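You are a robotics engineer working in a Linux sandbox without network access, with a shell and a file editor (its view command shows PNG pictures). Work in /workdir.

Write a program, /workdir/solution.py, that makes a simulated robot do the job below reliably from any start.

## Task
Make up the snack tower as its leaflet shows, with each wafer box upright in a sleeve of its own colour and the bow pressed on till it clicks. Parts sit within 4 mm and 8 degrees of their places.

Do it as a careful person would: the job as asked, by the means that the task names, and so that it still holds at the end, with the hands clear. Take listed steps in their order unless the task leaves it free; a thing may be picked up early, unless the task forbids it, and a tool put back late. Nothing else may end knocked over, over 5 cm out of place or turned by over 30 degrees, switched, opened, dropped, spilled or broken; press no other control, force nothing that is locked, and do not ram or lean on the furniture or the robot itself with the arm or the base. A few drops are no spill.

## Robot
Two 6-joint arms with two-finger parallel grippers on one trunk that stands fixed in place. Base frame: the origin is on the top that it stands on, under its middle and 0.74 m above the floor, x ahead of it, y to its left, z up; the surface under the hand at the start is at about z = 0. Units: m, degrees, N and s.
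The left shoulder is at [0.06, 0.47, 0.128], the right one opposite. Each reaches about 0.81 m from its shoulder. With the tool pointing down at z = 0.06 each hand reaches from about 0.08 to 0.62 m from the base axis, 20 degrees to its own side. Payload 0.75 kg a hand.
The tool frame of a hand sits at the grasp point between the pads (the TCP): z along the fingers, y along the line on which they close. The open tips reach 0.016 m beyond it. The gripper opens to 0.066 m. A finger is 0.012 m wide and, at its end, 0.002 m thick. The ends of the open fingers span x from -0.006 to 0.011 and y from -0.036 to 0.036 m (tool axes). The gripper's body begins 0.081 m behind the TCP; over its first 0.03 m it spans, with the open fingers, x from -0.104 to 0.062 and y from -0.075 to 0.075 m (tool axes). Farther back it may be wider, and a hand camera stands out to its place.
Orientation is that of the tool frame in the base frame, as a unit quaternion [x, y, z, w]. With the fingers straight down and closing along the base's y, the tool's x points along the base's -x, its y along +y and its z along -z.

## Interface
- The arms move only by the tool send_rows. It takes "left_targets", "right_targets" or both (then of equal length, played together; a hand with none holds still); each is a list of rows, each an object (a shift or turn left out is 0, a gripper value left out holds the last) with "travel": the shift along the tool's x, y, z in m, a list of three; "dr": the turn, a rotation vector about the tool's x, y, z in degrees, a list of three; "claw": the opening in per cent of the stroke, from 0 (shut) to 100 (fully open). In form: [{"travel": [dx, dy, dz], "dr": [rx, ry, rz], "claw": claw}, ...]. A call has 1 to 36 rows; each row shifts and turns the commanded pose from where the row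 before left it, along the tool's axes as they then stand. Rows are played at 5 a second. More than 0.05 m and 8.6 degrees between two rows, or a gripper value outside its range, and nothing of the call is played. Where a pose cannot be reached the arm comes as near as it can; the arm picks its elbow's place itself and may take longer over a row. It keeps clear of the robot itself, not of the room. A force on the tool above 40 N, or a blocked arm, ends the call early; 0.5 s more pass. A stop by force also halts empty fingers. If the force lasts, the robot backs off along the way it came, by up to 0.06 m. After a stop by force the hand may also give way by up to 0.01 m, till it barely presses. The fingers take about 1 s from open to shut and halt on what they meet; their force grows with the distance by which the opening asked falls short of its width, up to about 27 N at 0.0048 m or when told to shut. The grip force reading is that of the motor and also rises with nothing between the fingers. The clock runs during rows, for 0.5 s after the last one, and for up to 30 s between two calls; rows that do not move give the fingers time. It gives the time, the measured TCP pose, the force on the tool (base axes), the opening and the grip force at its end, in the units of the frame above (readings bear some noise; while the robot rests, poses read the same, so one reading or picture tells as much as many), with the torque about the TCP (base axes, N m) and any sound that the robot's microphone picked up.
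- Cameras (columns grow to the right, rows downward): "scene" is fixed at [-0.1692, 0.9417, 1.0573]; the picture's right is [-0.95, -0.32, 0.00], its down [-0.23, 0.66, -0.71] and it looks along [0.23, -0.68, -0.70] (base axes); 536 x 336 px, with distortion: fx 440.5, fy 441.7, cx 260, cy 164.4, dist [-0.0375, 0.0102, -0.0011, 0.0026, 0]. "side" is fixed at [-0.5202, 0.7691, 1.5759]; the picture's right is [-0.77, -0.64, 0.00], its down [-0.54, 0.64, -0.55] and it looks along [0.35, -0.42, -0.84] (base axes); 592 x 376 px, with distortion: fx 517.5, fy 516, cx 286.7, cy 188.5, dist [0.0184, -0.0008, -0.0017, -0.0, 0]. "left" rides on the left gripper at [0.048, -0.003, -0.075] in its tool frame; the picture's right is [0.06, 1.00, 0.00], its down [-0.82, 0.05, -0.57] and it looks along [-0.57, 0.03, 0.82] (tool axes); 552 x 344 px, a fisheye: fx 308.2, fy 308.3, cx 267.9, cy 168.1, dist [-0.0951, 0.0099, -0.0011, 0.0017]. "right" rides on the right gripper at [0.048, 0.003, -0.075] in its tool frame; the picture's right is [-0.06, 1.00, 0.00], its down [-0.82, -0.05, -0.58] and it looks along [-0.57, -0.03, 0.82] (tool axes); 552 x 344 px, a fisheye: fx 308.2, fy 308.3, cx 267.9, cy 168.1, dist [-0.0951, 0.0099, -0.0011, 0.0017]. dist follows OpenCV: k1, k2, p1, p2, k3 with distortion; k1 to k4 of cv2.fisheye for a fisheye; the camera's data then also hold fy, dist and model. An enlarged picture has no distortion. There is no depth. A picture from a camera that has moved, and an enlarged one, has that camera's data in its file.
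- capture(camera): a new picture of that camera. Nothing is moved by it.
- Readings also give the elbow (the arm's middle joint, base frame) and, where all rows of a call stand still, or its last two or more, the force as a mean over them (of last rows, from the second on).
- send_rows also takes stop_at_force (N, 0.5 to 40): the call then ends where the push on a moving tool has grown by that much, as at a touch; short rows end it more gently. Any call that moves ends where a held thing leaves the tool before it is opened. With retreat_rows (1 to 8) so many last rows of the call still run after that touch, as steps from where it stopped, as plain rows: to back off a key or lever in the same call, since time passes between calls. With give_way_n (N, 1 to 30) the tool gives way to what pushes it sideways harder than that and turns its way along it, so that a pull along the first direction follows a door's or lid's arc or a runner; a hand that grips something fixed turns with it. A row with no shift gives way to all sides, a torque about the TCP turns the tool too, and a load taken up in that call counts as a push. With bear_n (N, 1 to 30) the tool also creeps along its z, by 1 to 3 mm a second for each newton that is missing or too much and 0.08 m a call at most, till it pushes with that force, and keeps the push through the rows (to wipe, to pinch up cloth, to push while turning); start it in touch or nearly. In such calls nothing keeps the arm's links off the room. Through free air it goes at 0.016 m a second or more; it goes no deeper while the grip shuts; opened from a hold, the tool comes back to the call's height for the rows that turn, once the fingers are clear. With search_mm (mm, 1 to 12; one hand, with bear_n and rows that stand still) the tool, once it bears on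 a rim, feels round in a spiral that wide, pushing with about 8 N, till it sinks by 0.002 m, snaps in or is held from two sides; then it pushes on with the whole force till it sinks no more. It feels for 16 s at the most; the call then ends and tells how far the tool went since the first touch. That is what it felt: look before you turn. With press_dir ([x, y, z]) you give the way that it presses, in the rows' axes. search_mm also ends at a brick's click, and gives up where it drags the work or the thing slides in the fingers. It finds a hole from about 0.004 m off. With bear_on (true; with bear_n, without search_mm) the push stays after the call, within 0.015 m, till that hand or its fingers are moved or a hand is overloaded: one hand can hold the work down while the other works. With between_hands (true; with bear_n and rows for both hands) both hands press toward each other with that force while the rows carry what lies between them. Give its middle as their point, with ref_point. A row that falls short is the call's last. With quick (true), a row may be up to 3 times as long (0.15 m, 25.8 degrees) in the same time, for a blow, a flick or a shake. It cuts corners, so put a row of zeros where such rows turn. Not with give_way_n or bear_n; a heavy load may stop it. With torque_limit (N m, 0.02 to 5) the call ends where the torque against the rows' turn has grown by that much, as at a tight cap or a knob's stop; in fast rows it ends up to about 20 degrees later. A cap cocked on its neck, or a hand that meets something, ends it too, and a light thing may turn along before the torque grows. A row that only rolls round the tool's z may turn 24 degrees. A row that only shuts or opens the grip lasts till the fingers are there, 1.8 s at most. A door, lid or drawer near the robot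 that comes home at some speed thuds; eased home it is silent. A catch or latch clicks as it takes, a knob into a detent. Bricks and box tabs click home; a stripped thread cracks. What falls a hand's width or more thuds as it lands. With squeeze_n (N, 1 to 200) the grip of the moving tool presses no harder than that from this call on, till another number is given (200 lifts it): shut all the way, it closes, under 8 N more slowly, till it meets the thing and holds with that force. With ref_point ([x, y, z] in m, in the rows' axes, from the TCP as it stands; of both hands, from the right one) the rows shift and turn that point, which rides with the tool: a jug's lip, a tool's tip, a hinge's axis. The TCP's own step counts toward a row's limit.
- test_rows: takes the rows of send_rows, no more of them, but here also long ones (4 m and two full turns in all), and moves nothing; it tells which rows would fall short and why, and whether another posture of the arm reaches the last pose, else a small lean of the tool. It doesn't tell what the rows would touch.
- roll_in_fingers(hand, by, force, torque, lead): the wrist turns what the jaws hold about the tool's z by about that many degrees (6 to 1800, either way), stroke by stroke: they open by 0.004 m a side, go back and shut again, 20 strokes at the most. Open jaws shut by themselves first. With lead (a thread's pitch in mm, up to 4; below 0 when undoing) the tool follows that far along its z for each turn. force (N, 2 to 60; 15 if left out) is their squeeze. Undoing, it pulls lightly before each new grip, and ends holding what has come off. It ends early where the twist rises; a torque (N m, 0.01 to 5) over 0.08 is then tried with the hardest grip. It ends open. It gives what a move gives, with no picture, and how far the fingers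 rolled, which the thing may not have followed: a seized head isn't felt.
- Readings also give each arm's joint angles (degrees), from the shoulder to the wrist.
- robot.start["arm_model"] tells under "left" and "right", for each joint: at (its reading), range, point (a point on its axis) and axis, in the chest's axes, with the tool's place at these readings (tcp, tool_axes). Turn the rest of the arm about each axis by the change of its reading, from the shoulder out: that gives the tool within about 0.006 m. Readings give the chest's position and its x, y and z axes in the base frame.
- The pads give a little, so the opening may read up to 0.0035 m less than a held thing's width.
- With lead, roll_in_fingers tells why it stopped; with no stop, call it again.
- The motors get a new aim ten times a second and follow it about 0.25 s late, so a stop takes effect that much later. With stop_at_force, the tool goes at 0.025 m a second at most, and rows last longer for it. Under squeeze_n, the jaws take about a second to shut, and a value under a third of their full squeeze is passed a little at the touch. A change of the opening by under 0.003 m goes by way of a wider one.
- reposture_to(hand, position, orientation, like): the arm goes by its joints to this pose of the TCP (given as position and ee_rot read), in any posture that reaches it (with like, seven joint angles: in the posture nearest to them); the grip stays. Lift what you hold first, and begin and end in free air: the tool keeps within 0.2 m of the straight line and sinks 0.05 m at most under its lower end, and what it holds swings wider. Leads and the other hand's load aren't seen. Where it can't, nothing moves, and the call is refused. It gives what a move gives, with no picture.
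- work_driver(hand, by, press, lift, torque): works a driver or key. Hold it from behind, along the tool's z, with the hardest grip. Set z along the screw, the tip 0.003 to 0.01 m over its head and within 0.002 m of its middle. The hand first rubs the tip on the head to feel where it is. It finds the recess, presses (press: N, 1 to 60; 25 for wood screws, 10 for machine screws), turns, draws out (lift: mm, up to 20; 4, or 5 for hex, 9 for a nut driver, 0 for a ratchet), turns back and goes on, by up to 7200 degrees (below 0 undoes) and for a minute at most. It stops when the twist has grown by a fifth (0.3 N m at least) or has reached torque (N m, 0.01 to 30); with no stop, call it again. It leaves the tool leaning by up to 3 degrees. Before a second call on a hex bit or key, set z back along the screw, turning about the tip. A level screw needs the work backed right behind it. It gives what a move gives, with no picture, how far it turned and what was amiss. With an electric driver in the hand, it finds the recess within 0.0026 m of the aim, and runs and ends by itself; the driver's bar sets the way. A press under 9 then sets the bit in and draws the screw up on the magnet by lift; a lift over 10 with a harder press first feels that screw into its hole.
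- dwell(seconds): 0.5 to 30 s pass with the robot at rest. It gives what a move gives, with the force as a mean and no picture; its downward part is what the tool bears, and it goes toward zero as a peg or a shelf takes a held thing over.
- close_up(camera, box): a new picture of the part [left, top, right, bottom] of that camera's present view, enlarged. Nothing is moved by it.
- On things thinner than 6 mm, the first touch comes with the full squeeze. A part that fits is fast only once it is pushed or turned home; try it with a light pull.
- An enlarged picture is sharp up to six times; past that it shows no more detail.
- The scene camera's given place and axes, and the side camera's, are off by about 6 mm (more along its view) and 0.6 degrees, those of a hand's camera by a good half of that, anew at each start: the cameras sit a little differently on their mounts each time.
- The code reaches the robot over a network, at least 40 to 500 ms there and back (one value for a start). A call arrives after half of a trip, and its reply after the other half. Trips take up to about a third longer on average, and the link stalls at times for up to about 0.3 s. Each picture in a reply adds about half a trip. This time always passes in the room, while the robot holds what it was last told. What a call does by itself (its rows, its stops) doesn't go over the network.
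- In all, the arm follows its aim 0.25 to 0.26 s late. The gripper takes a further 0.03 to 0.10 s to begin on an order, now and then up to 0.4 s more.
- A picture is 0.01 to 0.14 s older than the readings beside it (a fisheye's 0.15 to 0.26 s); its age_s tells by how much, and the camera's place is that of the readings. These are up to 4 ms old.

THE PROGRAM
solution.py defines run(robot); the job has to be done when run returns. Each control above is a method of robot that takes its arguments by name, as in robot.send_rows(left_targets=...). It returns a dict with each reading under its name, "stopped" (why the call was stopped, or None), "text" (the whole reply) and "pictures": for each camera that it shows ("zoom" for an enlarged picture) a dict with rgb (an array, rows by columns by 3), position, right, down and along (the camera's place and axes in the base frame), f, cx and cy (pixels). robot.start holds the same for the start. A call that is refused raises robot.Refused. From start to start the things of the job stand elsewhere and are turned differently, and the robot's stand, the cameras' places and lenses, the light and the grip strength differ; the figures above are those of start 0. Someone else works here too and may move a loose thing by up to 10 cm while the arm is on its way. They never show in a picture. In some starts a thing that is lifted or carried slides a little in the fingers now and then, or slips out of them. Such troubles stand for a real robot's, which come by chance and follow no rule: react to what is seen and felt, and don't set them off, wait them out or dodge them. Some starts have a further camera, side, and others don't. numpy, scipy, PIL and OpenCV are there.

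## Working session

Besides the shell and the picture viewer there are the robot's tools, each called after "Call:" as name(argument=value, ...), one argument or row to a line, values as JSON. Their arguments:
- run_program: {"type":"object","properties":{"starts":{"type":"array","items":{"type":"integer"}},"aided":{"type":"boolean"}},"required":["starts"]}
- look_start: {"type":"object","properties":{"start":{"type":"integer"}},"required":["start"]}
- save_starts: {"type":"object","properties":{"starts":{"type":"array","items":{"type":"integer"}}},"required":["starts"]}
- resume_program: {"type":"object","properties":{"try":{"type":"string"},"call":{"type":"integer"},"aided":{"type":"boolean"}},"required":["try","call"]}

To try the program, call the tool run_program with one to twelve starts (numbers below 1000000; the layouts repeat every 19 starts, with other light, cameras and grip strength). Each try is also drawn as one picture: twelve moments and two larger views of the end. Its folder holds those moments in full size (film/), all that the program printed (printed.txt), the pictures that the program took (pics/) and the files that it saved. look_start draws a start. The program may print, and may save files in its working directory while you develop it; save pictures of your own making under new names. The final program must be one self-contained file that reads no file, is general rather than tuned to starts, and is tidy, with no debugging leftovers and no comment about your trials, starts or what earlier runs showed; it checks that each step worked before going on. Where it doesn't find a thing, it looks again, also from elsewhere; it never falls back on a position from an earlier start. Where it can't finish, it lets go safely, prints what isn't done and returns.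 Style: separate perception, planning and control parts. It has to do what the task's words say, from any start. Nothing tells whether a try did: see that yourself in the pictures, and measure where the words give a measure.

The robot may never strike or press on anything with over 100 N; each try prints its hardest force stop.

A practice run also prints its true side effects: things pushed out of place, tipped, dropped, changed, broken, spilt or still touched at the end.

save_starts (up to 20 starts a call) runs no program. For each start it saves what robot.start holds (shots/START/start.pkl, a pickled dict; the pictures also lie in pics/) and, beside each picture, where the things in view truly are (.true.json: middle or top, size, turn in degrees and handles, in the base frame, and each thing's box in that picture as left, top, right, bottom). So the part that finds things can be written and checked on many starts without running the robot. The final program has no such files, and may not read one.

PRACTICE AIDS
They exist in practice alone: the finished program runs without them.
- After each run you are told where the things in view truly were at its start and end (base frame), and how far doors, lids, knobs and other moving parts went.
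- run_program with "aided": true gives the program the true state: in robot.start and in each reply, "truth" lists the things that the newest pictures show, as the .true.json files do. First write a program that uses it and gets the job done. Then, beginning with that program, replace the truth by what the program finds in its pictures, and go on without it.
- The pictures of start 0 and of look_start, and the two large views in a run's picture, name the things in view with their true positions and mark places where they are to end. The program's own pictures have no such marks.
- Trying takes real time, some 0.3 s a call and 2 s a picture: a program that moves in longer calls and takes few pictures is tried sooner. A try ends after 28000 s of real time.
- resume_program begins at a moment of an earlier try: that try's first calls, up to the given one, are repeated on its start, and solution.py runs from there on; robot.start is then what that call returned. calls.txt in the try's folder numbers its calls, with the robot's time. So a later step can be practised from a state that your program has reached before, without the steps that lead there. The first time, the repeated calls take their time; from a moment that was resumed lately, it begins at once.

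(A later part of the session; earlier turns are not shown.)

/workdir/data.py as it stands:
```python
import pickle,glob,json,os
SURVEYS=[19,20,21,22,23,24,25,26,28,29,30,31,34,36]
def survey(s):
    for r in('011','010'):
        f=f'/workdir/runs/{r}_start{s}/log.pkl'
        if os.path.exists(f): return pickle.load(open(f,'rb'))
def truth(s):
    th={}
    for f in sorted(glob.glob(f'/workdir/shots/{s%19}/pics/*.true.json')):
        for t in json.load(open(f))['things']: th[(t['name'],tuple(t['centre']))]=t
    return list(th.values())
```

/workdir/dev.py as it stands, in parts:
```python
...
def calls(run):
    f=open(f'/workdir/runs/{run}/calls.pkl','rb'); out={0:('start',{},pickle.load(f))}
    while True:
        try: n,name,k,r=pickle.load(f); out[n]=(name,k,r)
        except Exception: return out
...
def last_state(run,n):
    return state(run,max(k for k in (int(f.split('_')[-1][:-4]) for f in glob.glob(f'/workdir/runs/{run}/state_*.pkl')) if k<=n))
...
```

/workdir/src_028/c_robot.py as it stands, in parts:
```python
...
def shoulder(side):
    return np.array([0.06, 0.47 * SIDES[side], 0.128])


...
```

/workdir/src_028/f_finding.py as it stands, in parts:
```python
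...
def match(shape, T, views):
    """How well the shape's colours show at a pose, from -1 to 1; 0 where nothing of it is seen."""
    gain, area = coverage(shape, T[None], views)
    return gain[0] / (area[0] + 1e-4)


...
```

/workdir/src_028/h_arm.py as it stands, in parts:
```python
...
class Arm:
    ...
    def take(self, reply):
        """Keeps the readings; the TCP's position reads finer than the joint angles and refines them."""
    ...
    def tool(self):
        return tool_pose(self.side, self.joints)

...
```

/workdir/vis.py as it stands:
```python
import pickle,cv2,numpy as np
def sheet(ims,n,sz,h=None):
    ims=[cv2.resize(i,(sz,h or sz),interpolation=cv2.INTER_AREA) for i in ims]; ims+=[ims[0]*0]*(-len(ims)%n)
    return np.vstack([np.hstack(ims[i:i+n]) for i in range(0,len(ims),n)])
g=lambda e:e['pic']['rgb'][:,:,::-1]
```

```bash
cd /workdir; cat ins_stats.py; for s in 81 82 83 84 86 87 76; do echo == $s; awk '/====/{on=($0~/ up\[/)} on' runs/028_start$s/log.txt | grep -E "====|lower.*rim|find_held|seated" | cut -c1-190; done
```

```text
import glob,sys,re
from collections import defaultdict
S=defaultdict(list)
for pat in sys.argv[1:]:
  for path in sorted(glob.glob(f'/workdir/runs/{pat}*/log.txt')):
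    L=open(path).read().split('\n')
    for i,l in enumerate(L):
        if 'next_move' in l and l.endswith('seat'):
            rest=[]
            for m in L[i+1:]:
                if 'next_move' in m or 'take_stock' in m or not m: break
                rest.append(m)
            name=l.split('====')[1].split()[1][:2]; name='box' if name in('gr','or') else name
            k=[j for j,m in enumerate(rest) if 'set_fingers' in m]
            if not k: continue
            lows=[m for m in rest[k[0]:] if ' lower ' in m]
            ok=any('check_seated' in m or 'snap' in m for m in rest)
            S[name].append((len(lows),ok,path.split('/')[-2][4:].replace('start',''),l.split()[0]))
for k,v in S.items():
    print(k,len(v),'first try',sum(n==1 and ok for n,ok,*_ in v),'others',[(n,'ok' if ok else 'X',r,c) for n,ok,r,c in v if not(n==1 and ok)])
== 81
#507 t815 c165 next_move ==== right up[326.6 -194.1 45.5] w28 lean-9 cost0.6 -> [259.7 16.7 120.5] seat
#520 t836 c167 find_held q0.55 n114 [0.5 0.1 0.5 0.2 0.1 0.0] from [0.7 0.0 0.9 0.0 0.2 0.0]
#522 t845 c169 find_held q0.46 n113 [0.6 0.0 0.5 0.1 0.0 -0.1] from [0.5 0.1 0.5 0.2 0.1 0.0]
#528 t872 c177 find_held q0.62 n502 [-5.5 1.5 1.7 0.3 1.1 -0.2] from [0.6 0.0 0.5 0.1 0.0 -0.1]
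#538 t883 c177 lower left 15.0 n7 F[5.4 13.4 5.6] op27.5 rim17 15:1.0 10:1.5 8:0.5 5:0.5 3:0.6 -0:1.1 -1:1.6 -2:1.6
#540 t884 c177 find_held q0.51 n112 [0.6 0.2 0.4 0.2 0.1 -0.1] from [-0.4 0.3 0.7 0.3 1.1 -0.2]
#546 t907 c187 find_held q0.48 n407 [1.1 -0.5 0.6 -0.8 2.0 -0.1] from [0.6 0.2 0.4 0.2 0.1 -0.1]
#563 t925 c187 lower left 0.5 n16 F[6.2 12.7 3.7] op27.5 rim17 12:1.5 8:0.6 5:1.1 6:1.2 6:1.1 6:1.3 7:0.7 5:1.6 2:0.5 -1:0.2 -4:0.2 -5:0.8 -7:0.9 -11:1.0 -14:1.0 -16:1.3 -16:1.3
#564 t925 c188 find_held q0.43 n113 [0.6 -0.2 0.4 -0.3 0.0 -0.1] from [-1.2 -0.8 0.8 -0.8 2.0 -0.1]
#568 t936 c188 check_seated q0.57 n161 miss [-0.4 0.6 -0.8] 
== 82
#390 t634 c122 next_move ==== right up[372.8 -255.8 45.5] w28 lean0 cost0.6 -> [219.8 7.2 120.7] seat
#404 t656 c124 find_held q0.50 n140 [-0.8 -0.0 -0.9 -0.1 -0.3 -0.2] from [-0.6 0.0 -0.4 0.0 0.0 0.0]
#406 t666 c126 find_held q0.46 n140 [-0.8 0.1 -0.9 0.1 -0.4 -0.1] from [-0.8 -0.0 -0.9 -0.1 -0.3 -0.2]
#411 t682 c133 find_held q0.59 n402 [-1.3 -4.4 -2.5 -0.8 -0.2 -0.1] from [-0.8 0.1 -0.9 0.1 -0.4 -0.1]
#426 t697 c133 lower left 14.1 n15 F[3.2 13.0 5.2] op27.5 rim17 16:2.2 10:4.8 7:2.9 7:2.1 7:1.6 5:2.5 5:2.4 6:1.4 6:2.7 6:2.4 6:0.7 7:1.6 2:1.0 -1:0.6 -2:1.0 -3:1.0
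#428 t699 c134 find_held q0.45 n139 [-0.7 -0.3 -1.1 -0.4 -0.4 -0.0] from [-1.0 -0.7 -0.9 -0.8 -0.2 -0.1]
#433 t712 c141 find_held q0.53 n416 [1.4 -1.2 0.2 -2.1 -1.3 0.1] from [-0.7 -0.3 -1.1 -0.4 -0.4 -0.0]
#447 t727 c141 lower left 1.4 n11 F[4.9 12.2 3.5] op27.5 rim17 12:0.9 8:2.9 9:2.3 6:0.4 3:0.7 0:0.9 -3:0.8 -5:0.8 -8:0.6 -11:1.0 -14:1.2 -15:0.9
#448 t727 c142 find_held q0.31 n142 [-0.8 -1.4 -0.8 -1.8 -0.4 -0.1] from [0.1 -2.0 -1.1 -2.1 -1.3 0.1]
#452 t736 c143 check_seated q0.49 n187 miss [0.2 0.5 -0.5] 
== 83
#649 t1276 c215 next_move ==== right up[364.1 -258.8 45.5] w28 lean0 cost0.5 -> [271.4 -36.5 120.3] seat
#662 t1296 c217 find_held q0.50 n129 [-2.6 -0.1 -2.3 -0.3 -0.8 -0.2] from [-2.4 0.0 -2.2 0.0 -0.7 0.0]
#664 t1301 c219 find_held q0.43 n129 [-2.7 -0.1 -2.2 -0.3 -0.8 -0.2] from [-2.6 -0.1 -2.3 -0.3 -0.8 -0.2]
#670 t1326 c225 find_held q0.61 n422 [-1.7 2.7 -2.4 0.1 -0.6 -0.4] from [-2.7 -0.1 -2.2 -0.3 -0.8 -0.2]
#680 t1341 c225 lower left 9.6 n8 F[4.4 10.4 2.5] op27.2 rim17 12:0.9 9:0.6 7:0.4 5:0.5 0:1.1 -1:0.5 -3:0.8 -5:1.5 -7:1.5
#682 t1342 c226 find_held q0.44 n129 [-2.6 0.1 -2.3 -0.1 -0.8 -0.2] from [-2.9 0.2 -2.2 0.1 -0.6 -0.4]
#688 t1363 c231 find_held q0.58 n419 [-2.6 -0.2 -5.5 -0.5 -1.3 -0.3] from [-2.6 0.1 -2.3 -0.1 -0.8 -0.2]
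#696 t1375 c232 lower left 16.7 n7 F[5.3 11.0 3.8] op27.2 rim17 16:1.1 13:3.0 10:1.4 8:1.2 4:0.8 1:0.3 1:0.6 0:0.8
#698 t1376 c232 find_held q0.44 n129 [-2.7 -0.2 -2.3 -0.3 -0.8 -0.2] from [-2.2 -0.4 -2.3 -0.5 -1.3 -0.3]
#704 t1398 c239 find_held q0.62 n445 [-2.9 0.5 -0.4 0.2 -0.4 -0.3] from [-2.7 -0.2 -2.3 -0.3 -0.8 -0.2]
#712 t1410 c239 lower left 14.1 n8 F[3.2 7.1 2.1] op27.2 rim17 12:0.8 9:3.3 7:1.5 6:0.4 3:0.5 1:0.4 -1:0.4 -3:1.2 -3:1.2
#714 t1412 c240 find_held q0.43 n129 [-2.6 0.1 -2.3 0.0 -0.8 -0.2] from [-3.0 0.3 -2.3 0.2 -0.4 -0.3]
#720 t1433 c246 find_held q0.63 n445 [-3.7 -1.0 -1.2 -0.2 -0.3 -0.1] from [-2.6 0.1 -2.3 0.0 -0.8 -0.2]
#734 t1453 c246 lower left 1.3 n13 F[4.4 10.9 3.4] op27.2 rim17 15:0.4 11:0.8 10:0.1 7:0.7 3:0.4 1:1.0 0:0.5 -2:0.5 -4:0.4 -7:0.6 -10:0.5 -13:0.5 -15:0.5 -15:0.4
#735 t1453 c247 find_held q0.45 n129 [-2.7 -0.0 -2.3 -0.1 -0.8 -0.1] from [-3.1 -0.1 -2.3 -0.2 -0.3 -0.1]
#739 t1464 c248 check_seated q0.59 n172 miss [-0.7 -0.3 0.5] 
== 84
#508 t870 c178 next_move ==== right up[388.0 -299.1 45.5] w28 lean-18 cost0.8 -> [325.8 15.9 119.7] seat
#521 t891 c180 find_held q0.64 n127 [0.4 -0.1 -0.3 -0.5 -0.3 0.0] from [1.2 0.0 -0.2 0.0 -0.0 0.0]
#523 t897 c182 find_held q0.38 n127 [0.5 -0.2 -0.5 -0.6 -0.3 0.0] from [0.4 -0.1 -0.3 -0.5 -0.3 0.0]
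#528 t913 c189 find_held q0.63 n452 [-6.1 -0.2 1.2 -1.2 0.8 -0.3] from [0.5 -0.2 -0.5 -0.6 -0.3 0.0]
#541 t928 c189 lower left 14.9 n10 F[6.1 12.0 4.9] op27.3 rim17 15:1.5 9:3.6 7:2.1 7:2.1 7:2.1 6:1.3 5:0.7 3:0.7 0:0.4 -0:0.6 -2:1.3
#543 t930 c190 find_held q0.41 n126 [0.4 -0.3 -0.4 -0.7 -0.3 -0.0] from [-0.6 -0.6 -0.1 -1.2 0.8 -0.3]
#549 t952 c198 find_held q0.58 n408 [1.0 0.1 -0.2 -0.5 0.4 -0.5] from [0.4 -0.3 -0.4 -0.7 -0.3 -0.0]
#561 t967 c198 lower left 11.8 n11 F[6.1 11.3 3.7] op27.3 rim17 16:0.9 11:4.3 9:2.8 5:1.9 5:2.1 6:0.5 4:0.6 0:0.3 -2:0.6 -3:0.8 -4:0.8 -5:1.3
#563 t968 c199 find_held q0.40 n127 [0.5 -0.0 -0.4 -0.5 -0.3 -0.1] from [-0.1 0.1 -0.2 -0.5 0.4 -0.5]
#569 t988 c206 find_held q0.62 n404 [-1.0 0.0 -3.0 -0.3 -0.2 -0.6] from [0.5 -0.0 -0.4 -0.5 -0.3 -0.1]
#581 t1002 c206 lower left 10.7 n9 F[5.8 10.2 3.0] op27.3 rim17 16:1.7 12:1.7 11:1.1 6:0.3 3:0.0 -0:0.6 -1:0.5 -1:1.1 -6:1.1 -6:1.1
#583 t1004 c207 find_held q0.37 n127 [0.4 0.1 -0.4 -0.3 -0.3 -0.1] from [0.3 0.3 -0.4 -0.3 -0.2 -0.6]
#588 t1017 c214 find_held q0.64 n449 [-1.2 -1.9 2.3 -0.7 0.2 -0.2] from [0.4 0.1 -0.4 -0.3 -0.3 -0.1]
#595 t1026 c214 lower left 16.3 n6 F[7.7 12.4 5.0] op27.3 rim17 13:1.2 9:0.6 6:0.6 5:0.6 2:0.4 -0:0.3 -0:0.3
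#597 t1027 c215 find_held q0.37 n126 [0.5 -0.2 -0.4 -0.4 -0.4 0.0] from [-0.0 -0.3 -0.3 -0.7 0.2 -0.2]
#603 t1050 c223 find_held q0.62 n411 [1.1 1.0 0.2 -0.2 0.0 -0.3] from [0.5 -0.2 -0.4 -0.4 -0.4 0.0]
#612 t1061 c223 lower left 13.5 n8 F[7.3 12.1 5.6] op27.3 rim17 15:0.8 10:3.4 10:1.9 6:0.4 4:0.2 1:0.4 -2:0.4 -3:0.3 -3:0.6
#614 t1062 c224 find_held q0.38 n126 [0.4 0.0 -0.4 -0.2 -0.4 0.0] from [0.1 0.1 -0.3 -0.2 0.0 -0.3]
#620 t1083 c231 find_held q0.55 n414 [0.1 1.1 0.9 -0.4 0.9 -0.5] from [0.4 0.0 -0.4 -0.2 -0.4 0.0]
#631 t1096 c231 lower left 3.2 n11 F[6.2 10.5 2.4] op27.3 rim17 14:0.9 10:1.2 6:0.7 5:0.2 3:0.2 -1:0.1 -4:0.3 -4:0.4 -7:0.5 -10:0.6 -12:0.6 -14:0.6
#632 t1096 c232 find_held q0.36 n127 [0.4 -0.0 -0.4 -0.3 -0.4 -0.1] from [-0.7 0.1 -0.0 -0.4 0.9 -0.5]
#636 t1105 c233 check_seated q0.51 n135 miss [-1.0 0.5 -1.7] 
== 86
#356 t696 c119 next_move ==== right up[369.6 -206.8 45.5] w28 lean-18 cost0.8 -> [263.5 48.2 119.8] seat
#368 t720 c121 find_held q0.60 n126 [-1.2 0.1 -2.7 0.0 -0.7 0.1] from [-0.8 0.0 -2.1 0.0 -0.2 0.0]
#370 t729 c123 find_held q0.49 n126 [-1.3 0.0 -2.8 0.0 -0.5 0.1] from [-1.2 0.1 -2.7 0.0 -0.7 0.1]
#376 t754 c131 find_held q0.57 n484 [-6.9 0.7 -0.1 -0.3 0.3 -0.1] from [-1.3 0.0 -2.8 0.0 -0.5 0.1]
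#386 t768 c131 lower left 14.3 n7 F[6.3 13.0 3.6] op27.4 rim17 12:1.3 9:3.0 7:1.1 4:0.7 2:0.5 -1:0.5 -2:0.7 -2:1.3
#388 t770 c132 find_held q0.46 n127 [-1.3 -0.1 -2.7 -0.2 -0.5 0.1] from [-2.0 -0.2 -2.5 -0.3 0.3 -0.1]
#394 t792 c140 find_held q0.57 n497 [-0.4 -1.0 -4.5 -0.6 0.9 0.1] from [-1.3 -0.1 -2.7 -0.2 -0.5 0.1]
#409 t812 c140 lower left 4.4 n15 F[3.9 10.0 2.1] op27.4 rim17 14:1.8 9:4.4 7:2.1 3:1.4 3:1.6 4:1.3 5:0.1 3:1.1 2:0.7 -2:0.5 -3:0.2 -5:0.8 -7:0.4 -10:0.2 -12:0.4 -12:1.0
#410 t812 c141 find_held q0.44 n127 [-1.3 -0.2 -2.7 -0.2 -0.5 0.1] from [-2.5 -0.5 -2.3 -0.6 0.9 0.1]
#414 t822 c142 check_seated q0.54 n137 miss [-0.2 0.3 0.4] 
== 87
#421 t756 c128 next_move ==== right up[367.7 -257.8 45.5] w28 lean0 cost0.5 -> [217.6 -16.0 119.5] seat
#433 t780 c131 find_held q0.55 n138 [-1.4 0.2 -1.3 0.3 -0.3 -0.0] from [-1.5 0.0 -1.8 0.0 -0.1 0.0]
#435 t787 c132 find_held q0.62 n138 [-1.4 0.1 -1.3 0.4 -0.2 0.0] from [-1.4 0.2 -1.3 0.3 -0.3 -0.0]
#441 t812 c140 find_held q0.59 n449 [0.7 4.4 -1.2 1.0 -0.2 0.2] from [-1.4 0.1 -1.3 0.4 -0.2 0.0]
#452 t826 c140 lower left 12.6 n8 F[3.1 10.6 6.8] op27.6 rim17 13:0.3 9:0.8 7:0.4 4:0.2 1:0.5 -2:0.2 -4:1.4 -4:1.4 -4:1.8
#454 t827 c141 find_held q0.61 n138 [-1.5 0.3 -1.2 0.6 -0.2 0.1] from [-1.5 0.8 -1.3 1.0 -0.2 0.2]
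#460 t850 c149 find_held q0.62 n459 [-2.7 0.4 -1.1 1.5 -0.2 0.1] from [-1.5 0.3 -1.2 0.6 -0.2 0.1]
#472 t865 c149 lower left 1.3 n12 F[3.7 9.2 1.4] op27.6 rim17 15:1.7 8:2.9 7:1.9 4:0.7 0:0.3 -2:1.3 -4:0.8 -6:1.1 -8:1.0 -10:1.2 -13:1.2 -15:1.2 -15:1.2
#473 t865 c150 find_held q0.57 n138 [-1.5 0.4 -1.2 0.7 -0.2 0.2] from [-1.5 1.1 -1.2 1.5 -0.2 0.1]
#477 t874 c151 check_seated q0.70 n179 miss [0.1 0.3 -0.3] 
== 76
#505 t1005 c248 next_move ==== right up[346.5 -260.6 45.5] w28 lean-9 cost0.6 -> [226.0 16.7 120.6] seat
#519 t1026 c250 find_held q0.59 n116 [-1.8 -0.1 -1.2 -0.1 -0.5 0.2] from [-2.2 0.0 -0.4 0.0 -0.2 0.0]
#521 t1032 c252 find_held q0.42 n117 [-2.0 -0.1 -1.1 -0.3 -0.3 0.2] from [-1.8 -0.1 -1.2 -0.1 -0.5 0.2]
#526 t1051 c260 find_held q0.67 n470 [-6.5 0.4 -0.3 -0.8 0.9 0.3] from [-2.0 -0.1 -1.1 -0.3 -0.3 0.2]
#540 t1066 c260 lower left 0.9 n12 F[4.2 12.3 1.5] op27.3 rim17 14:0.5 12:0.6 9:0.2 8:0.9 4:0.4 -0:0.5 -2:0.5 -4:0.7 -6:1.2 -9:1.1 -12:1.2 -16:1.0 -16:1.0
#541 t1066 c261 find_held q0.42 n116 [-1.9 -0.3 -1.2 -0.4 -0.3 0.2] from [-3.0 -0.6 -0.9 -0.8 0.9 0.3]
#545 t1076 c261 check_seated q0.55 n164 miss [-0.5 0.5 -0.5] 
```

```bash
cd /workdir; f(){ echo == $1; awk -v k="$2" '/====/{on=($1==k)} on' runs/028_start$1/log.txt | grep -E "====|lower.*rim|find_held|seated|PRINT" | cut -c1-190; }; f 84 '#177'; f 83 '#184'; f 83 '#387'; f 83 '#105'; f 82 '#331'; f 87 '#170'
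```

```text
== 84
#177 t332 c87 next_move ==== left gr[491.8 211.0 56.5] w16 lean11 cost1.0 -> [294.3 -41.1 65.5] seat
#190 t348 c88 find_held q0.74 n51 [-1.0 0.1 -2.3 -0.1 0.0 -0.4] from [-0.5 0.0 -2.2 0.0 -0.3 0.0]
#192 t354 c89 find_held q0.55 n36 [-1.9 0.1 0.8 -0.2 0.8 -0.3] from [-1.0 0.1 -2.3 -0.1 0.0 -0.4]
#194 t357 c90 find_held q0.51 n19 [-1.9 0.0 0.7 -0.2 0.9 -0.4] from [-1.9 0.1 0.8 -0.2 0.8 -0.3]
#208 t372 c90 lower left 16.6 n13 F[3.1 -10.1 1.5] op15.0 rim26 16:1.4 13:1.5 9:1.3 9:1.0 4:1.0 5:1.1 5:1.1 3:1.0 -1:0.5 -3:0.6 -4:1.0 -5:1.0 -7:1.2 -9:1.4
#210 t374 c91 find_held q0.52 n20 [-1.9 0.0 0.8 -0.2 0.9 -0.4] from [-1.9 0.0 0.7 -0.2 0.9 -0.4]
#214 t379 c91 lower left 33.0 n4 F[4.0 -9.7 1.4] op15.0 rim26 13:1.5 8:1.9 8:1.3 8:0.8 7:1.2
#216 t380 c92 find_held q0.50 n21 [-1.9 0.0 0.8 -0.2 0.9 -0.4] from [-1.9 0.0 0.8 -0.2 0.9 -0.4]
#224 t389 c92 lower left 21.9 n8 F[2.3 -7.3 1.3] op15.0 rim26 15:2.2 12:0.3 12:0.6 8:0.3 6:0.8 2:0.5 -0:0.6 -3:0.4 -4:1.0
#226 t391 c93 find_held q0.49 n21 [-1.9 0.0 0.8 -0.2 0.9 -0.4] from [-1.9 0.0 0.8 -0.2 0.9 -0.4]
#231 t409 c100 find_held q0.66 n85 [0.1 -0.0 -2.6 -0.6 0.7 0.2] from [-1.9 0.0 0.8 -0.2 0.9 -0.4]
#238 t417 c100 lower left 28.4 n6 F[2.6 -7.3 0.1] op15.0 rim26 15:2.0 15:2.1 13:0.9 8:0.5 6:0.7 4:0.5 3:0.5
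#240 t418 c101 find_held q0.58 n19 [-1.7 -0.3 0.6 -0.6 0.8 0.1] from [-1.6 -0.5 0.8 -0.6 0.7 0.2]
#242 t421 c101 lower left 38.7 n2 F[3.6 -10.4 2.1] op15.0 rim26 14:2.0 16:4.0 13:2.8
#244 t422 c102 find_held q0.55 n21 [-2.0 -0.0 0.9 -0.5 0.6 0.0] from [-1.7 -0.3 0.6 -0.6 0.8 0.1]
#249 t428 c102 lower left 34.4 n4 F[3.4 -9.7 2.2] op15.0 rim26 16:1.3 17:2.4 14:3.1 9:1.2 9:0.7
#251 t429 c103 find_held q0.66 n19 [-1.9 -0.0 0.8 -0.5 0.6 -0.0] from [-2.0 -0.0 0.9 -0.5 0.6 0.0]
#258 t438 c103 lower left 23.0 n7 F[3.8 -9.2 3.1] op15.0 rim26 13:1.9 13:0.9 10:0.8 6:0.3 3:0.8 0:0.9 -1:0.8 -3:0.7
#260 t439 c103 find_held q0.70 n17 [-1.9 0.0 0.8 -0.5 0.7 -0.1] from [-1.9 -0.0 0.8 -0.5 0.6 -0.0]
#269 t449 c104 lower left 28.7 n9 F[-0.5 1.8 -1.9] op15.0 rim26 15:2.4 13:0.9 13:0.7 10:0.8 7:0.8 1:1.8 1:1.7 2:1.2 3:0.9 3:0.5
#271 t450 c104 find_held q0.62 n19 [-2.0 0.0 0.9 -0.4 0.7 -0.1] from [-1.9 0.0 0.8 -0.5 0.7 -0.1]
#276 t468 c113 find_held q0.67 n84 [-1.2 2.3 -1.4 0.2 0.8 -4.9] from [-2.0 0.0 0.9 -0.4 0.7 -0.1]
#279 t472 c113 lower left 41.3 n2 F[2.3 -7.8 1.7] op15.0 rim26 15:0.6 15:0.7 16:1.4
#281 t474 c114 find_held q0.23 n19 [-1.9 0.1 0.9 0.2 0.5 -4.9] from [-2.2 0.1 0.9 0.2 0.8 -4.9]
#291 t485 c114 lower left 25.8 n10 F[3.5 -8.5 2.3] op15.0 rim26 13:1.5 13:1.6 9:1.3 6:1.2 6:1.5 7:1.2 6:1.7 4:0.9 1:0.8 1:0.5 0:0.8
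#292 t486 c114 PRINT Trying again: the green box does not go into its place. 
== 83
#184 t420 c92 next_move ==== left gr[227.7 358.6 47.5] w16 lean4 cost0.9 -> [241.7 22.1 60.0] seat
#195 t442 c94 find_held q0.88 n48 [-2.6 -0.2 -1.4 -1.0 0.3 -0.1] from [-1.8 0.0 -1.4 0.0 -0.3 0.0]
#197 t448 c95 find_held q0.80 n31 [-2.9 0.0 1.2 -0.9 -0.7 -0.1] from [-2.6 -0.2 -1.4 -1.0 0.3 -0.1]
#199 t451 c96 find_held q0.67 n17 [-3.0 0.0 1.3 -0.9 -0.9 -0.1] from [-2.9 0.0 1.2 -0.9 -0.7 -0.1]
#211 t468 c96 lower left 23.5 n10 F[4.3 -3.9 17.4] op15.1 rim26 15:0.7 12:0.4 9:1.2 5:0.5 3:1.1 3:1.4 1:0.9 -1:0.5 -1:2.2 -2:2.1 -2:2.7
#213 t470 c96 find_held q0.74 n20 [-3.5 -0.2 0.9 -0.9 0.3 -0.2] from [-3.0 0.0 1.3 -0.9 -0.9 -0.1]
#223 t484 c97 lower left 20.5 n9 F[5.4 -2.6 16.2] op15.5 rim26 14:1.8 11:1.5 8:0.9 5:2.3 4:0.7 1:0.8 -1:0.5 -2:1.2 -3:3.6 -5:5.7
#225 t485 c97 find_held q0.77 n19 [-4.3 -0.2 0.8 -0.9 0.8 -0.1] from [-3.5 -0.2 0.9 -0.9 0.3 -0.2]
#235 t500 c97 lower left 19.0 n9 F[4.5 -1.3 15.6] op15.2 rim26 14:0.5 8:2.9 6:0.6 3:0.6 2:0.7 -2:0.8 -4:0.7 -5:1.8 -6:4.6 -7:5.4
#237 t501 c98 find_held q0.77 n19 [-5.6 -0.3 1.3 -0.9 1.1 -0.1] from [-4.3 -0.2 0.8 -0.9 0.8 -0.1]
#242 t523 c107 find_held q0.52 n97 [-0.7 -3.1 -6.9 1.4 1.5 4.6] from [-5.6 -0.3 1.3 -0.9 1.1 -0.1]
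#244 t526 c108 find_held q0.15 n31 [-6.5 3.1 1.9 1.4 1.4 4.6] from [-6.3 3.2 1.3 1.4 1.5 4.6]
#257 t545 c108 lower left 17.3 n12 F[4.4 -3.6 17.2] op15.4 rim26 15:0.8 11:1.7 9:1.8 5:1.3 5:1.5 4:0.6 1:0.3 -2:0.4 -5:0.3 -6:0.1 -7:2.2 -8:3.9 -8:5.4
#259 t547 c109 find_held q0.12 n26 [-6.0 3.4 1.0 1.4 1.8 4.6] from [-6.3 3.2 1.3 1.4 1.5 4.6]
#261 t550 c110 find_held q0.27 n39 [-12.8 3.3 11.2 2.1 20.8 4.4] from [-6.3 3.2 1.3 1.4 1.5 4.6]
#271 t564 c110 lower left 17.1 n9 F[4.6 -2.6 16.9] op15.2 rim26 12:1.9 10:2.8 7:0.9 4:0.6 0:1.4 -2:0.7 -7:1.0 -8:1.3 -8:2.1 -9:4.1
#273 t566 c111 find_held q0.14 n29 [-10.1 3.2 4.3 1.4 1.2 4.6] from [-6.3 3.2 1.3 1.4 1.5 4.6]
#283 t580 c111 lower left 18.4 n9 F[1.3 0.3 12.5] op15.3 rim26 15:0.8 12:1.2 9:1.9 6:0.7 4:0.2 -0:0.2 -6:0.1 -7:0.4 -7:1.9 -7:3.2
#285 t582 c112 find_held q0.14 n27 [-9.6 3.4 3.6 1.5 1.4 4.6] from [-6.3 3.2 1.3 1.4 1.5 4.6]
#290 t599 c120 find_held q0.32 n78 [-3.1 -0.8 -5.4 1.2 4.9 -0.1] from [-6.3 3.2 1.3 1.4 1.5 4.6]
#292 t602 c121 find_held q0.31 n38 [-15.9 2.9 14.4 1.0 25.7 -0.2] from [-11.4 2.9 1.5 1.2 4.9 -0.1]
#297 t621 c129 find_held q0.40 n72 [-8.8 -0.3 17.1 -2.5 26.9 -0.2] from [-15.9 2.9 14.4 1.0 25.7 -0.2]
#297 t621 c129 PRINT Trying again: the green box has swung too far in the fingers. 
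== 83
#387 t828 c170 next_move ==== left gr[157.2 259.2 56.5] w16 lean11 cost1.2 -> [338.3 -35.4 65.3] seat
#400 t850 c171 find_held q0.82 n50 [-1.4 -0.1 0.4 -0.7 0.3 0.1] from [-1.4 0.0 1.1 0.0 0.4 0.0]
#402 t857 c172 find_held q0.44 n36 [-2.7 0.1 7.9 -0.7 1.3 0.0] from [-1.4 -0.1 0.4 -0.7 0.3 0.1]
#404 t861 c173 find_held q0.60 n18 [-3.1 0.1 8.3 -0.7 1.2 -0.0] from [-2.7 0.1 7.9 -0.7 1.3 0.0]
#414 t875 c173 lower left 24.1 n9 F[4.2 -7.1 4.1] op15.4 rim26 15:1.4 10:3.8 7:1.8 5:1.1 4:0.8 1:0.7 -1:0.2 -1:0.4 -2:0.6 -2:0.8
#416 t876 c174 find_held q0.68 n16 [-3.0 0.1 8.2 -0.6 1.1 -0.0] from [-3.1 0.1 8.3 -0.7 1.2 -0.0]
#425 t889 c174 lower left 24.4 n8 F[6.2 -11.4 7.7] op15.4 rim26 13:2.2 4:3.2 5:2.9 6:0.3 4:0.3 2:0.8 -1:0.4 -1:1.0 -1:1.4
#427 t891 c175 find_held q0.63 n17 [-3.0 0.1 8.2 -0.6 1.2 -0.0] from [-3.0 0.1 8.2 -0.6 1.1 -0.0]
#435 t902 c175 lower left 20.7 n8 F[5.8 -8.6 3.7] op15.4 rim26 15:1.9 12:0.8 10:1.1 5:1.7 -0:0.9 -2:0.9 -2:1.0 -3:1.1 -5:0.1
#437 t904 c175 find_held q0.66 n17 [-2.9 0.1 8.1 -0.6 0.9 -0.1] from [-3.0 0.1 8.2 -0.6 1.2 -0.0]
#442 t922 c182 find_held q0.59 n103 [-0.9 0.7 6.7 -0.1 1.7 1.0] from [-2.9 0.1 8.1 -0.6 0.9 -0.1]
#450 t933 c182 lower left 33.6 n7 F[2.4 -4.9 0.4] op15.4 rim26 15:0.7 4:4.8 5:3.7 6:2.1 7:1.3 7:1.4 9:0.3 8:1.4
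#452 t935 c183 find_held q0.32 n19 [-4.1 0.8 9.4 -0.1 0.5 1.0] from [-4.0 1.1 8.0 -0.1 1.7 1.0]
#461 t948 c183 lower left 23.2 n7 F[1.0 0.0 -0.5] op15.4 rim26 16:2.5 14:1.5 10:1.0 1:2.0 -1:1.0 -2:0.6 -2:0.8 -2:1.0
#463 t950 c184 find_held q0.48 n18 [-3.9 0.5 9.2 -0.2 0.2 1.0] from [-4.1 0.8 9.4 -0.1 0.5 1.0]
#471 t961 c184 lower left 27.7 n8 F[6.3 -10.3 2.5] op15.4 rim26 12:2.5 10:2.9 2:3.5 2:3.0 3:2.3 3:1.8 -1:1.1 2:0.5 2:1.4
#473 t963 c184 find_held q0.55 n18 [-3.8 0.3 9.0 -0.2 0.3 0.9] from [-3.9 0.5 9.2 -0.2 0.2 1.0]
#484 t978 c185 lower left 22.3 n11 F[5.3 -6.8 3.0] op15.4 rim26 12:0.1 3:3.4 3:3.4 3:1.3 4:1.2 5:0.8 5:2.2 1:0.9 0:1.1 -3:1.5 -3:1.0 -3:1.3
#486 t980 c185 find_held q0.60 n18 [-3.3 0.2 8.4 -0.3 0.1 0.8] from [-3.8 0.3 9.0 -0.2 0.3 0.9]
#495 t993 c185 lower left 24.3 n7 F[7.5 -13.3 4.0] op15.4 rim26 12:1.8 8:2.4 8:1.5 7:1.3 4:0.5 -1:1.1 -1:0.7 -1:0.8
#497 t994 c186 find_held q0.55 n19 [-3.2 0.1 8.3 -0.3 0.1 0.7] from [-3.3 0.2 8.4 -0.3 0.1 0.8]
#502 t1008 c193 find_held q0.55 n85 [-1.5 0.4 6.4 0.1 1.3 1.1] from [-3.2 0.1 8.3 -0.3 0.1 0.7]
#522 t1036 c193 lower left 1.1 n19 F[7.1 -12.3 3.5] op15.3 rim26 12:2.0 7:3.7 4:1.1 4:1.1 4:1.4 5:0.5 3:1.6 3:1.3 3:0.7 1:0.6 -1:0.7 -4:0.9 -6:0.7 -11:0.4 -13:0.2 -14:0.4 -20:0.3 -22:0.1 -24
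#523 t1036 c193 find_held q0.48 n14 [-3.6 0.3 8.7 0.0 0.3 1.0] from [-5.0 0.7 8.1 0.1 1.3 1.1]
#527 t1046 c194 check_seated q0.77 n25 miss [-0.5 0.9 -1.4] 
== 83
#105 t272 c75 next_move ==== left or[445.2 278.2 56.5] w44 lean0 cost0.8 -> [208.1 -36.5 65.1] seat
#116 t290 c76 find_held q0.92 n44 [-2.8 0.1 -0.9 0.4 0.9 0.0] from [-0.7 0.0 -1.5 0.0 -0.2 0.0]
#119 t300 c77 find_held q0.89 n44 [-2.5 0.1 -1.2 0.4 0.7 0.1] from [-2.8 0.1 -0.9 0.4 0.9 0.0]
#121 t304 c78 find_held q0.91 n21 [-2.5 0.1 -1.3 0.4 0.5 0.1] from [-2.5 0.1 -1.2 0.4 0.7 0.1]
#133 t320 c78 lower left 16.7 n12 F[0.4 -6.0 3.5] op42.7 rim26 16:0.8 14:0.7 10:0.6 7:0.9 5:0.4 2:1.9 2:1.9 2:0.9 -1:0.4 -4:0.6 -5:0.9 -7:0.9 -9:0.9
#135 t322 c78 find_held q0.91 n23 [-2.4 0.1 -1.3 0.4 0.4 0.2] from [-2.5 0.1 -1.3 0.4 0.5 0.1]
#146 t337 c79 lower left 15.2 n10 F[1.9 -7.6 2.4] op42.7 rim26 15:1.8 12:0.7 11:0.3 8:0.3 6:0.7 1:0.3 -1:0.4 -4:0.6 -6:0.6 -8:0.9 -10:0.7
#148 t339 c79 find_held q0.91 n21 [-2.5 0.1 -1.2 0.4 0.6 0.2] from [-2.4 0.1 -1.3 0.4 0.4 0.2]
#153 t347 c79 lower left 29.5 n5 F[2.5 -7.3 2.5] op42.7 rim26 14:0.5 12:1.1 10:0.5 8:0.6 5:0.4 4:0.8
#155 t348 c79 find_held q0.91 n22 [-2.5 0.1 -1.2 0.4 0.6 0.2] from [-2.5 0.1 -1.2 0.4 0.6 0.2]
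#161 t377 c88 find_held q0.72 n63 [-0.4 1.1 -3.3 0.7 0.3 -0.9] from [-2.5 0.1 -1.2 0.4 0.6 0.2]
#178 t400 c88 lower left 1.5 n14 F[0.8 -1.7 8.5] op42.7 rim26 12:0.6 9:2.0 7:2.4 5:0.6 3:0.8 -2:0.7 -3:0.5 -7:0.6 -9:0.5 -11:0.7 -15:0.9 -18:1.0 -22:0.4 -24:0.9 -24:0.9
#179 t400 c89 find_held q0.64 n14 [-3.6 0.6 -0.0 0.6 1.1 -0.8] from [-2.1 0.6 -1.2 0.7 0.3 -0.9]
#184 t420 c92 check_seated q0.86 n34 miss [-0.6 -0.1 -0.3] 
== 82
#331 t561 c115 next_move ==== left gr[484.2 390.7 47.4] w16 lean11 cost1.4 -> [232.9 -56.9 65.8] seat
#342 t579 c116 find_held q0.84 n50 [-1.9 0.4 -2.2 0.7 0.3 -0.3] from [-1.1 0.0 -2.2 0.0 -0.3 0.0]
#344 t587 c118 find_held q0.46 n40 [-2.3 0.3 -1.9 0.7 0.5 -0.4] from [-1.9 0.4 -2.2 0.7 0.3 -0.3]
#346 t590 c119 find_held q0.68 n19 [-2.1 0.3 -2.2 0.7 1.2 -0.4] from [-2.3 0.3 -1.9 0.7 0.5 -0.4]
#357 t602 c119 lower left 18.2 n10 F[0.4 -4.3 0.5] op15.1 rim26 13:1.8 6:7.1 6:2.9 5:0.3 5:0.7 1:0.5 -2:0.8 -6:0.1 -8:0.5 -8:0.3 -7:1.0
#359 t603 c120 find_held q0.60 n19 [-2.1 0.3 -2.1 0.7 1.1 -0.4] from [-2.1 0.3 -2.2 0.7 1.2 -0.4]
#370 t614 c120 lower left 19.3 n11 F[2.9 -11.2 2.2] op15.1 rim26 12:1.4 9:1.7 3:1.2 3:1.1 3:1.2 3:1.1 1:1.0 -0:1.4 -1:0.8 -2:0.4 -6:0.3 -6:0.5
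#372 t616 c120 find_held q0.60 n19 [-2.1 0.3 -2.1 0.7 1.2 -0.4] from [-2.1 0.3 -2.1 0.7 1.1 -0.4]
#386 t630 c121 lower left 0.2 n14 F[1.2 -5.4 -0.2] op15.1 rim26 12:1.5 8:2.6 7:2.4 1:1.1 -2:0.7 -5:0.4 -9:0.3 -12:0.7 -15:0.5 -17:0.1 -21:0.7 -24:0.7 -26:0.6 -26:0.4 -25:0.4
#387 t630 c121 find_held q0.53 n15 [-2.0 0.2 -2.3 0.7 1.7 -0.4] from [-2.1 0.3 -2.1 0.7 1.2 -0.4]
#390 t634 c122 check_seated q0.65 n38 miss [-0.9 -0.1 -0.2] 
== 87
#170 t338 c77 next_move ==== left or[428.2 61.9 56.5] w44 lean-14 cost2.1 -> [221.7 -79.2 64.9] seat
#184 t358 c78 find_held q0.81 n48 [0.2 0.1 2.3 -0.6 0.7 0.5] from [1.5 0.0 2.5 0.0 0.2 0.0]
#186 t362 c79 find_held q0.89 n48 [0.4 0.0 2.1 -0.7 0.5 0.5] from [0.2 0.1 2.3 -0.6 0.7 0.5]
#188 t365 c80 find_held q0.81 n28 [0.4 0.0 2.1 -0.7 0.4 0.5] from [0.4 0.0 2.1 -0.7 0.5 0.5]
#201 t380 c80 lower left 8.1 n12 F[3.4 -7.4 1.7] op43.1 rim26 13:0.6 9:2.6 9:2.2 4:0.4 3:0.9 -1:0.4 -3:0.5 -7:0.4 -10:0.3 -12:0.4 -15:0.2 -17:0.5 -18:1.1
#203 t382 c81 find_held q0.80 n27 [0.6 -0.0 2.0 -0.7 -0.3 0.5] from [0.4 0.0 2.1 -0.7 0.4 0.5]
#215 t397 c81 lower left 11.6 n11 F[2.1 -9.8 1.8] op43.1 rim26 15:1.4 9:4.3 7:1.2 6:0.9 -1:1.6 -2:1.6 -4:1.2 -7:1.2 -10:1.0 -10:1.1 -12:1.1 -14:1.1
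#217 t398 c81 find_held q0.81 n28 [0.5 -0.0 2.0 -0.7 -0.4 0.4] from [0.6 -0.0 2.0 -0.7 -0.3 0.5]
#235 t420 c82 lower left -0.0 n15 F[1.5 -3.8 0.0] op42.9 rim26 16:0.9 15:1.4 9:0.9 6:0.9 3:0.6 -0:1.4 -2:1.5 -7:0.5 -8:0.7 -11:1.1 -13:1.2 -17:0.9 -18:0.9 -22:0.7 -23:1.2 -26:0.7
#236 t420 c82 find_held q0.86 n16 [0.5 -0.0 2.1 -0.6 -0.5 0.4] from [0.5 -0.0 2.0 -0.7 -0.4 0.4]
#239 t424 c82 check_seated q0.86 n34 miss [0.1 1.7 -0.3] 
```

```bash
cd /workdir; export OMP_NUM_THREADS=1 OPENBLAS_NUM_THREADS=1; cat > t_low.py <<'E'
exec(open('/workdir/dev.py').read())
import re
rows=[]
for path in sorted(glob.glob(f'runs/{sys.argv[1]}*/log.txt')):
    run=path.split('/')[1]; C=calls(run); job=last_state(run,10000); side=None
    for l in open(path):
        if '====' in l: side=l.split('====')[1].split()[0]; what=l.split('====')[1].split()[1][:2]
        m=re.match(r'#(\d+) .* lower left (\S+) n(\d+) .* rim(\d+) (.*)',l)
        if m:
            n,left,k=int(m[1]),float(m[2]),int(m[3]); arm=job.arms[side]; H=[float(x.split(':')[0]) for x in m[5].split()]
            F=[];Z=[];dz=[0]
            for i in range(n-k,n+1):
                j=i
                while side+'_position' not in C[j][2]: j-=1
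                r=C[j][2]; arm.take(r); F.append(r[side+'_ft_force']); Z.append(arm.tool[2,3]*1e3)
            reach=np.hypot(*(arm.tool[:2,3]-shoulder(side)[:2]))
            rows.append((run[9:],n,what,reach,left,np.array(H),np.array(F),np.array(Z),arm.read.copy()))
pickle.dump(rows,open('low.pkl','wb'))
E
python3 t_low.py 028; cat > a5.py <<'E'
import pickle,numpy as np
rows=pickle.load(open('low.pkl','rb'))
for lo,hi in ((0,.4),(.4,.46),(.46,.5),(.5,.54),(.54,.7)):
    R=[r for r in rows if lo<r[3]<=hi]
    free=np.concatenate([r[6][1:,2][r[5][1:]>3.5] for r in R]) if R else [0]
    ins=np.concatenate([r[6][1:-2,2][r[5][1:-2]<-4] for r in R if r[4]<6]+[[0]])
    print(lo,hi,len(R),'fail',sum(r[4]>6 for r in R),'free Fz',np.percentile(free,[50,90,99,100]).round(1),'inside',np.percentile(ins,[50,90,99,100]).round(1),'end ok',np.percentile([r[6][-1,2] for r in R if r[4]<6] or [0],[10,50,90]).round(1))
for r in rows:
    if r[4]>6: print(r[0],r[1],r[2],'%.2f'%r[3],' '.join('%.0f/%.0f'%(h,f) for h,f in zip(r[5],r[6][:,2])))
E
python3 a5.py
```

```text
0 0.4 0 fail 0 free Fz [0. 0. 0. 0.] inside [0. 0. 0. 0.] end ok [0. 0. 0.]
0.4 0.46 17 fail 0 free Fz [2.7 3.5 3.9 4. ] inside [2.9 3.6 4.4 4.5] end ok [ 2.5  8.5 12.1]
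0.46 0.5 37 fail 11 free Fz [2.7 4.3 5.3 5.4] inside [3.1 4.  4.7 4.9] end ok [2.1 3.4 8.8]
0.5 0.54 29 fail 4 free Fz [3.1 5.2 6.2 6.5] inside [3.4 4.9 5.7 6.4] end ok [ 2.8  5.4 11.8]
0.54 0.7 60 fail 40 free Fz [2.3 3.7 6.2 6.6] inside [2.4 4.9 6.8 6.9] end ok [1.5 5.  7. ]
81 300 gr 0.54 16/-2 13/3 10/3 8/3 5/3 0/2 -1/2 -4/3 -8/1 -9/2 -12/3 -14/2 -14/1
81 310 gr 0.54 15/-5 15/-0 9/2 5/2 3/3 -1/3 -1/2 -3/5 -3/3
81 316 gr 0.54 16/-5 14/3 13/1 11/3 9/2
81 328 gr 0.54 15/-1 15/2 11/4 10/2 9/3
81 343 gr 0.54 14/-3 13/-1 12/3 7/3 4/3 2/4 -3/3 -4/2 -7/2 -10/2 -14/3 -16/2 -16/2
81 357 gr 0.54 13/4 10/3 9/2 5/3 1/1 -1/3 -2/5 -7/2 -8/1 -12/1 -13/3 -15/-0
81 370 gr 0.54 15/-5 12/3 10/3 5/3 1/1 1/3 2/-2 2/2 2/2 2/1 1/-1 1/3
81 379 gr 0.54 15/-5 15/2 11/2 10/3 7/4 4/1 1/3 -1/1
81 396 gr 0.54 13/-4 12/2 6/2 6/-0 7/-3 7/2 6/2 4/2 3/-4 3/1
81 416 gr 0.54 13/-4 14/-1 6/2 7/2 7/-3 7/-2 8/3 5/1 1/2 -0/3 -3/3 -5/3 -8/3 -10/3 -13/2 -16/2 -18/1 -19/3
81 538 up 0.53 15/-4 10/4 8/3 5/3 3/3 -0/4 -1/4 -2/6
82 357 gr 0.55 13/-4 6/2 6/-2 5/2 5/2 1/2 -2/3 -6/2 -8/2 -8/-1 -7/0
82 370 gr 0.55 12/-5 9/2 3/2 3/3 3/0 3/0 1/3 -0/3 -1/-5 -2/3 -6/3 -6/2
82 426 up 0.50 16/-1 10/3 7/4 7/0 7/-5 5/4 5/2 6/1 6/-3 6/-5 6/-2 7/3 2/3 -1/3 -2/-2 -3/5
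83 133 or 0.53 16/3 14/2 10/2 7/3 5/3 2/1 2/-0 2/2 -1/2 -4/2 -5/2 -7/0 -9/4
83 146 or 0.53 15/-4 12/3 11/2 8/3 6/2 1/2 -1/2 -4/2 -6/2 -8/2 -10/2
83 153 or 0.53 14/-4 12/2 10/2 8/2 5/3 4/2
83 211 gr 0.49 15/0 12/3 9/3 5/2 3/3 3/2 1/2 -1/8 -1/14 -2/13 -2/17
83 223 gr 0.49 14/-1 11/2 8/3 5/2 4/2 1/3 -1/3 -2/11 -3/12 -5/16
83 235 gr 0.49 14/-0 8/-2 6/1 3/3 2/3 -2/3 -4/8 -5/13 -6/15 -7/16
83 257 gr 0.49 15/-3 11/2 9/3 5/2 5/1 4/2 1/2 -2/3 -5/3 -6/10 -7/15 -8/17 -8/17
83 271 gr 0.49 12/-1 10/3 7/2 4/3 0/3 -2/6 -7/4 -8/11 -8/15 -9/17
83 283 gr 0.49 15/-3 12/3 9/3 6/3 4/4 -0/4 -6/6 -7/11 -7/15 -7/12
83 414 gr 0.57 15/-4 10/3 7/0 5/3 4/3 1/2 -1/5 -1/4 -2/8 -2/4
83 425 gr 0.57 13/-4 4/3 5/-3 6/-2 4/2 2/3 -1/5 -1/6 -1/8
83 435 gr 0.57 15/-5 12/4 10/4 5/2 -0/2 -2/2 -2/4 -3/-2 -5/4
83 450 gr 0.57 15/-4 4/2 5/-3 6/-4 7/1 7/0 9/-4 8/0
83 461 gr 0.58 16/2 14/3 10/2 1/2 -1/3 -2/4 -2/5 -2/-0
83 471 gr 0.58 12/-5 10/1 2/2 2/-1 3/1 3/2 -1/2 2/-1 2/2
83 484 gr 0.57 12/-5 3/2 3/-2 3/1 4/-1 5/2 5/2 1/-2 0/3 -3/2 -3/7 -3/3
83 495 gr 0.58 12/1 8/1 8/0 7/2 4/2 -1/4 -1/4 -1/4
83 680 up 0.48 12/3 9/1 7/3 5/3 0/3 -1/2 -3/3 -5/3 -7/2
83 696 up 0.48 16/-5 13/2 10/3 8/2 4/3 1/2 1/-2 0/4
83 712 up 0.48 12/-2 9/2 7/4 6/2 3/3 1/2 -1/3 -3/6 -3/2
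84 208 gr 0.56 16/-4 13/2 9/2 9/2 4/2 5/2 5/-1 3/2 -1/1 -3/2 -4/-0 -5/2 -7/2 -9/2
84 214 gr 0.56 13/-4 8/2 8/2 8/-1 7/1
84 224 gr 0.56 15/-4 12/2 12/2 8/2 6/2 2/2 -0/2 -3/2 -4/1
84 238 gr 0.56 15/-1 15/-2 13/3 8/2 6/-1 4/3 3/0
84 242 gr 0.56 14/-3 16/2 13/2
84 249 gr 0.56 16/-0 17/-0 14/-1 9/1 9/2
84 258 gr 0.56 13/-3 13/2 10/2 6/2 3/2 0/2 -1/1 -3/3
84 269 gr 0.56 15/-4 13/-2 13/2 10/4 7/2 1/-2 1/-1 2/-5 3/-3 3/-2
84 279 gr 0.56 15/-1 15/-2 16/2
84 291 gr 0.56 13/-2 13/0 9/3 6/2 6/-4 7/-4 6/2 4/2 1/1 1/2 0/2
84 541 up 0.55 15/-1 9/3 7/3 7/1 7/1 6/3 5/3 3/3 0/3 -0/4 -2/5
84 561 up 0.55 16/-5 11/1 9/3 5/3 5/-2 6/3 4/4 0/2 -2/2 -3/3 -4/4 -5/4
84 581 up 0.55 16/-5 12/4 11/3 6/3 3/3 -0/3 -1/3 -1/4 -6/3 -6/3
84 595 up 0.55 13/3 9/3 6/3 5/2 2/2 -0/3 -0/5
84 612 up 0.55 15/-3 10/4 10/2 6/3 4/3 1/3 -2/3 -3/4 -3/6
85 256 or 0.59 15/-4 8/3 7/3 7/4 -1/3 -1/1 -1/6 -1/5
86 386 up 0.55 12/-6 9/-3 7/3 4/3 2/2 -1/3 -2/4 -2/4
86 441 bo 0.56 15/-5 9/6 8/7 4/6 2/5 2/7 2/8
87 201 or 0.57 13/1 9/1 9/-0 4/2 3/3 -1/2 -3/2 -7/2 -10/2 -12/2 -15/2 -17/1 -18/2
87 215 or 0.58 15/-2 9/3 7/2 6/4 -1/2 -2/2 -4/2 -7/2 -10/2 -10/1 -12/3 -14/2
87 452 up 0.48 13/3 9/2 7/2 4/2 1/2 -2/2 -4/5 -4/5 -4/7
```

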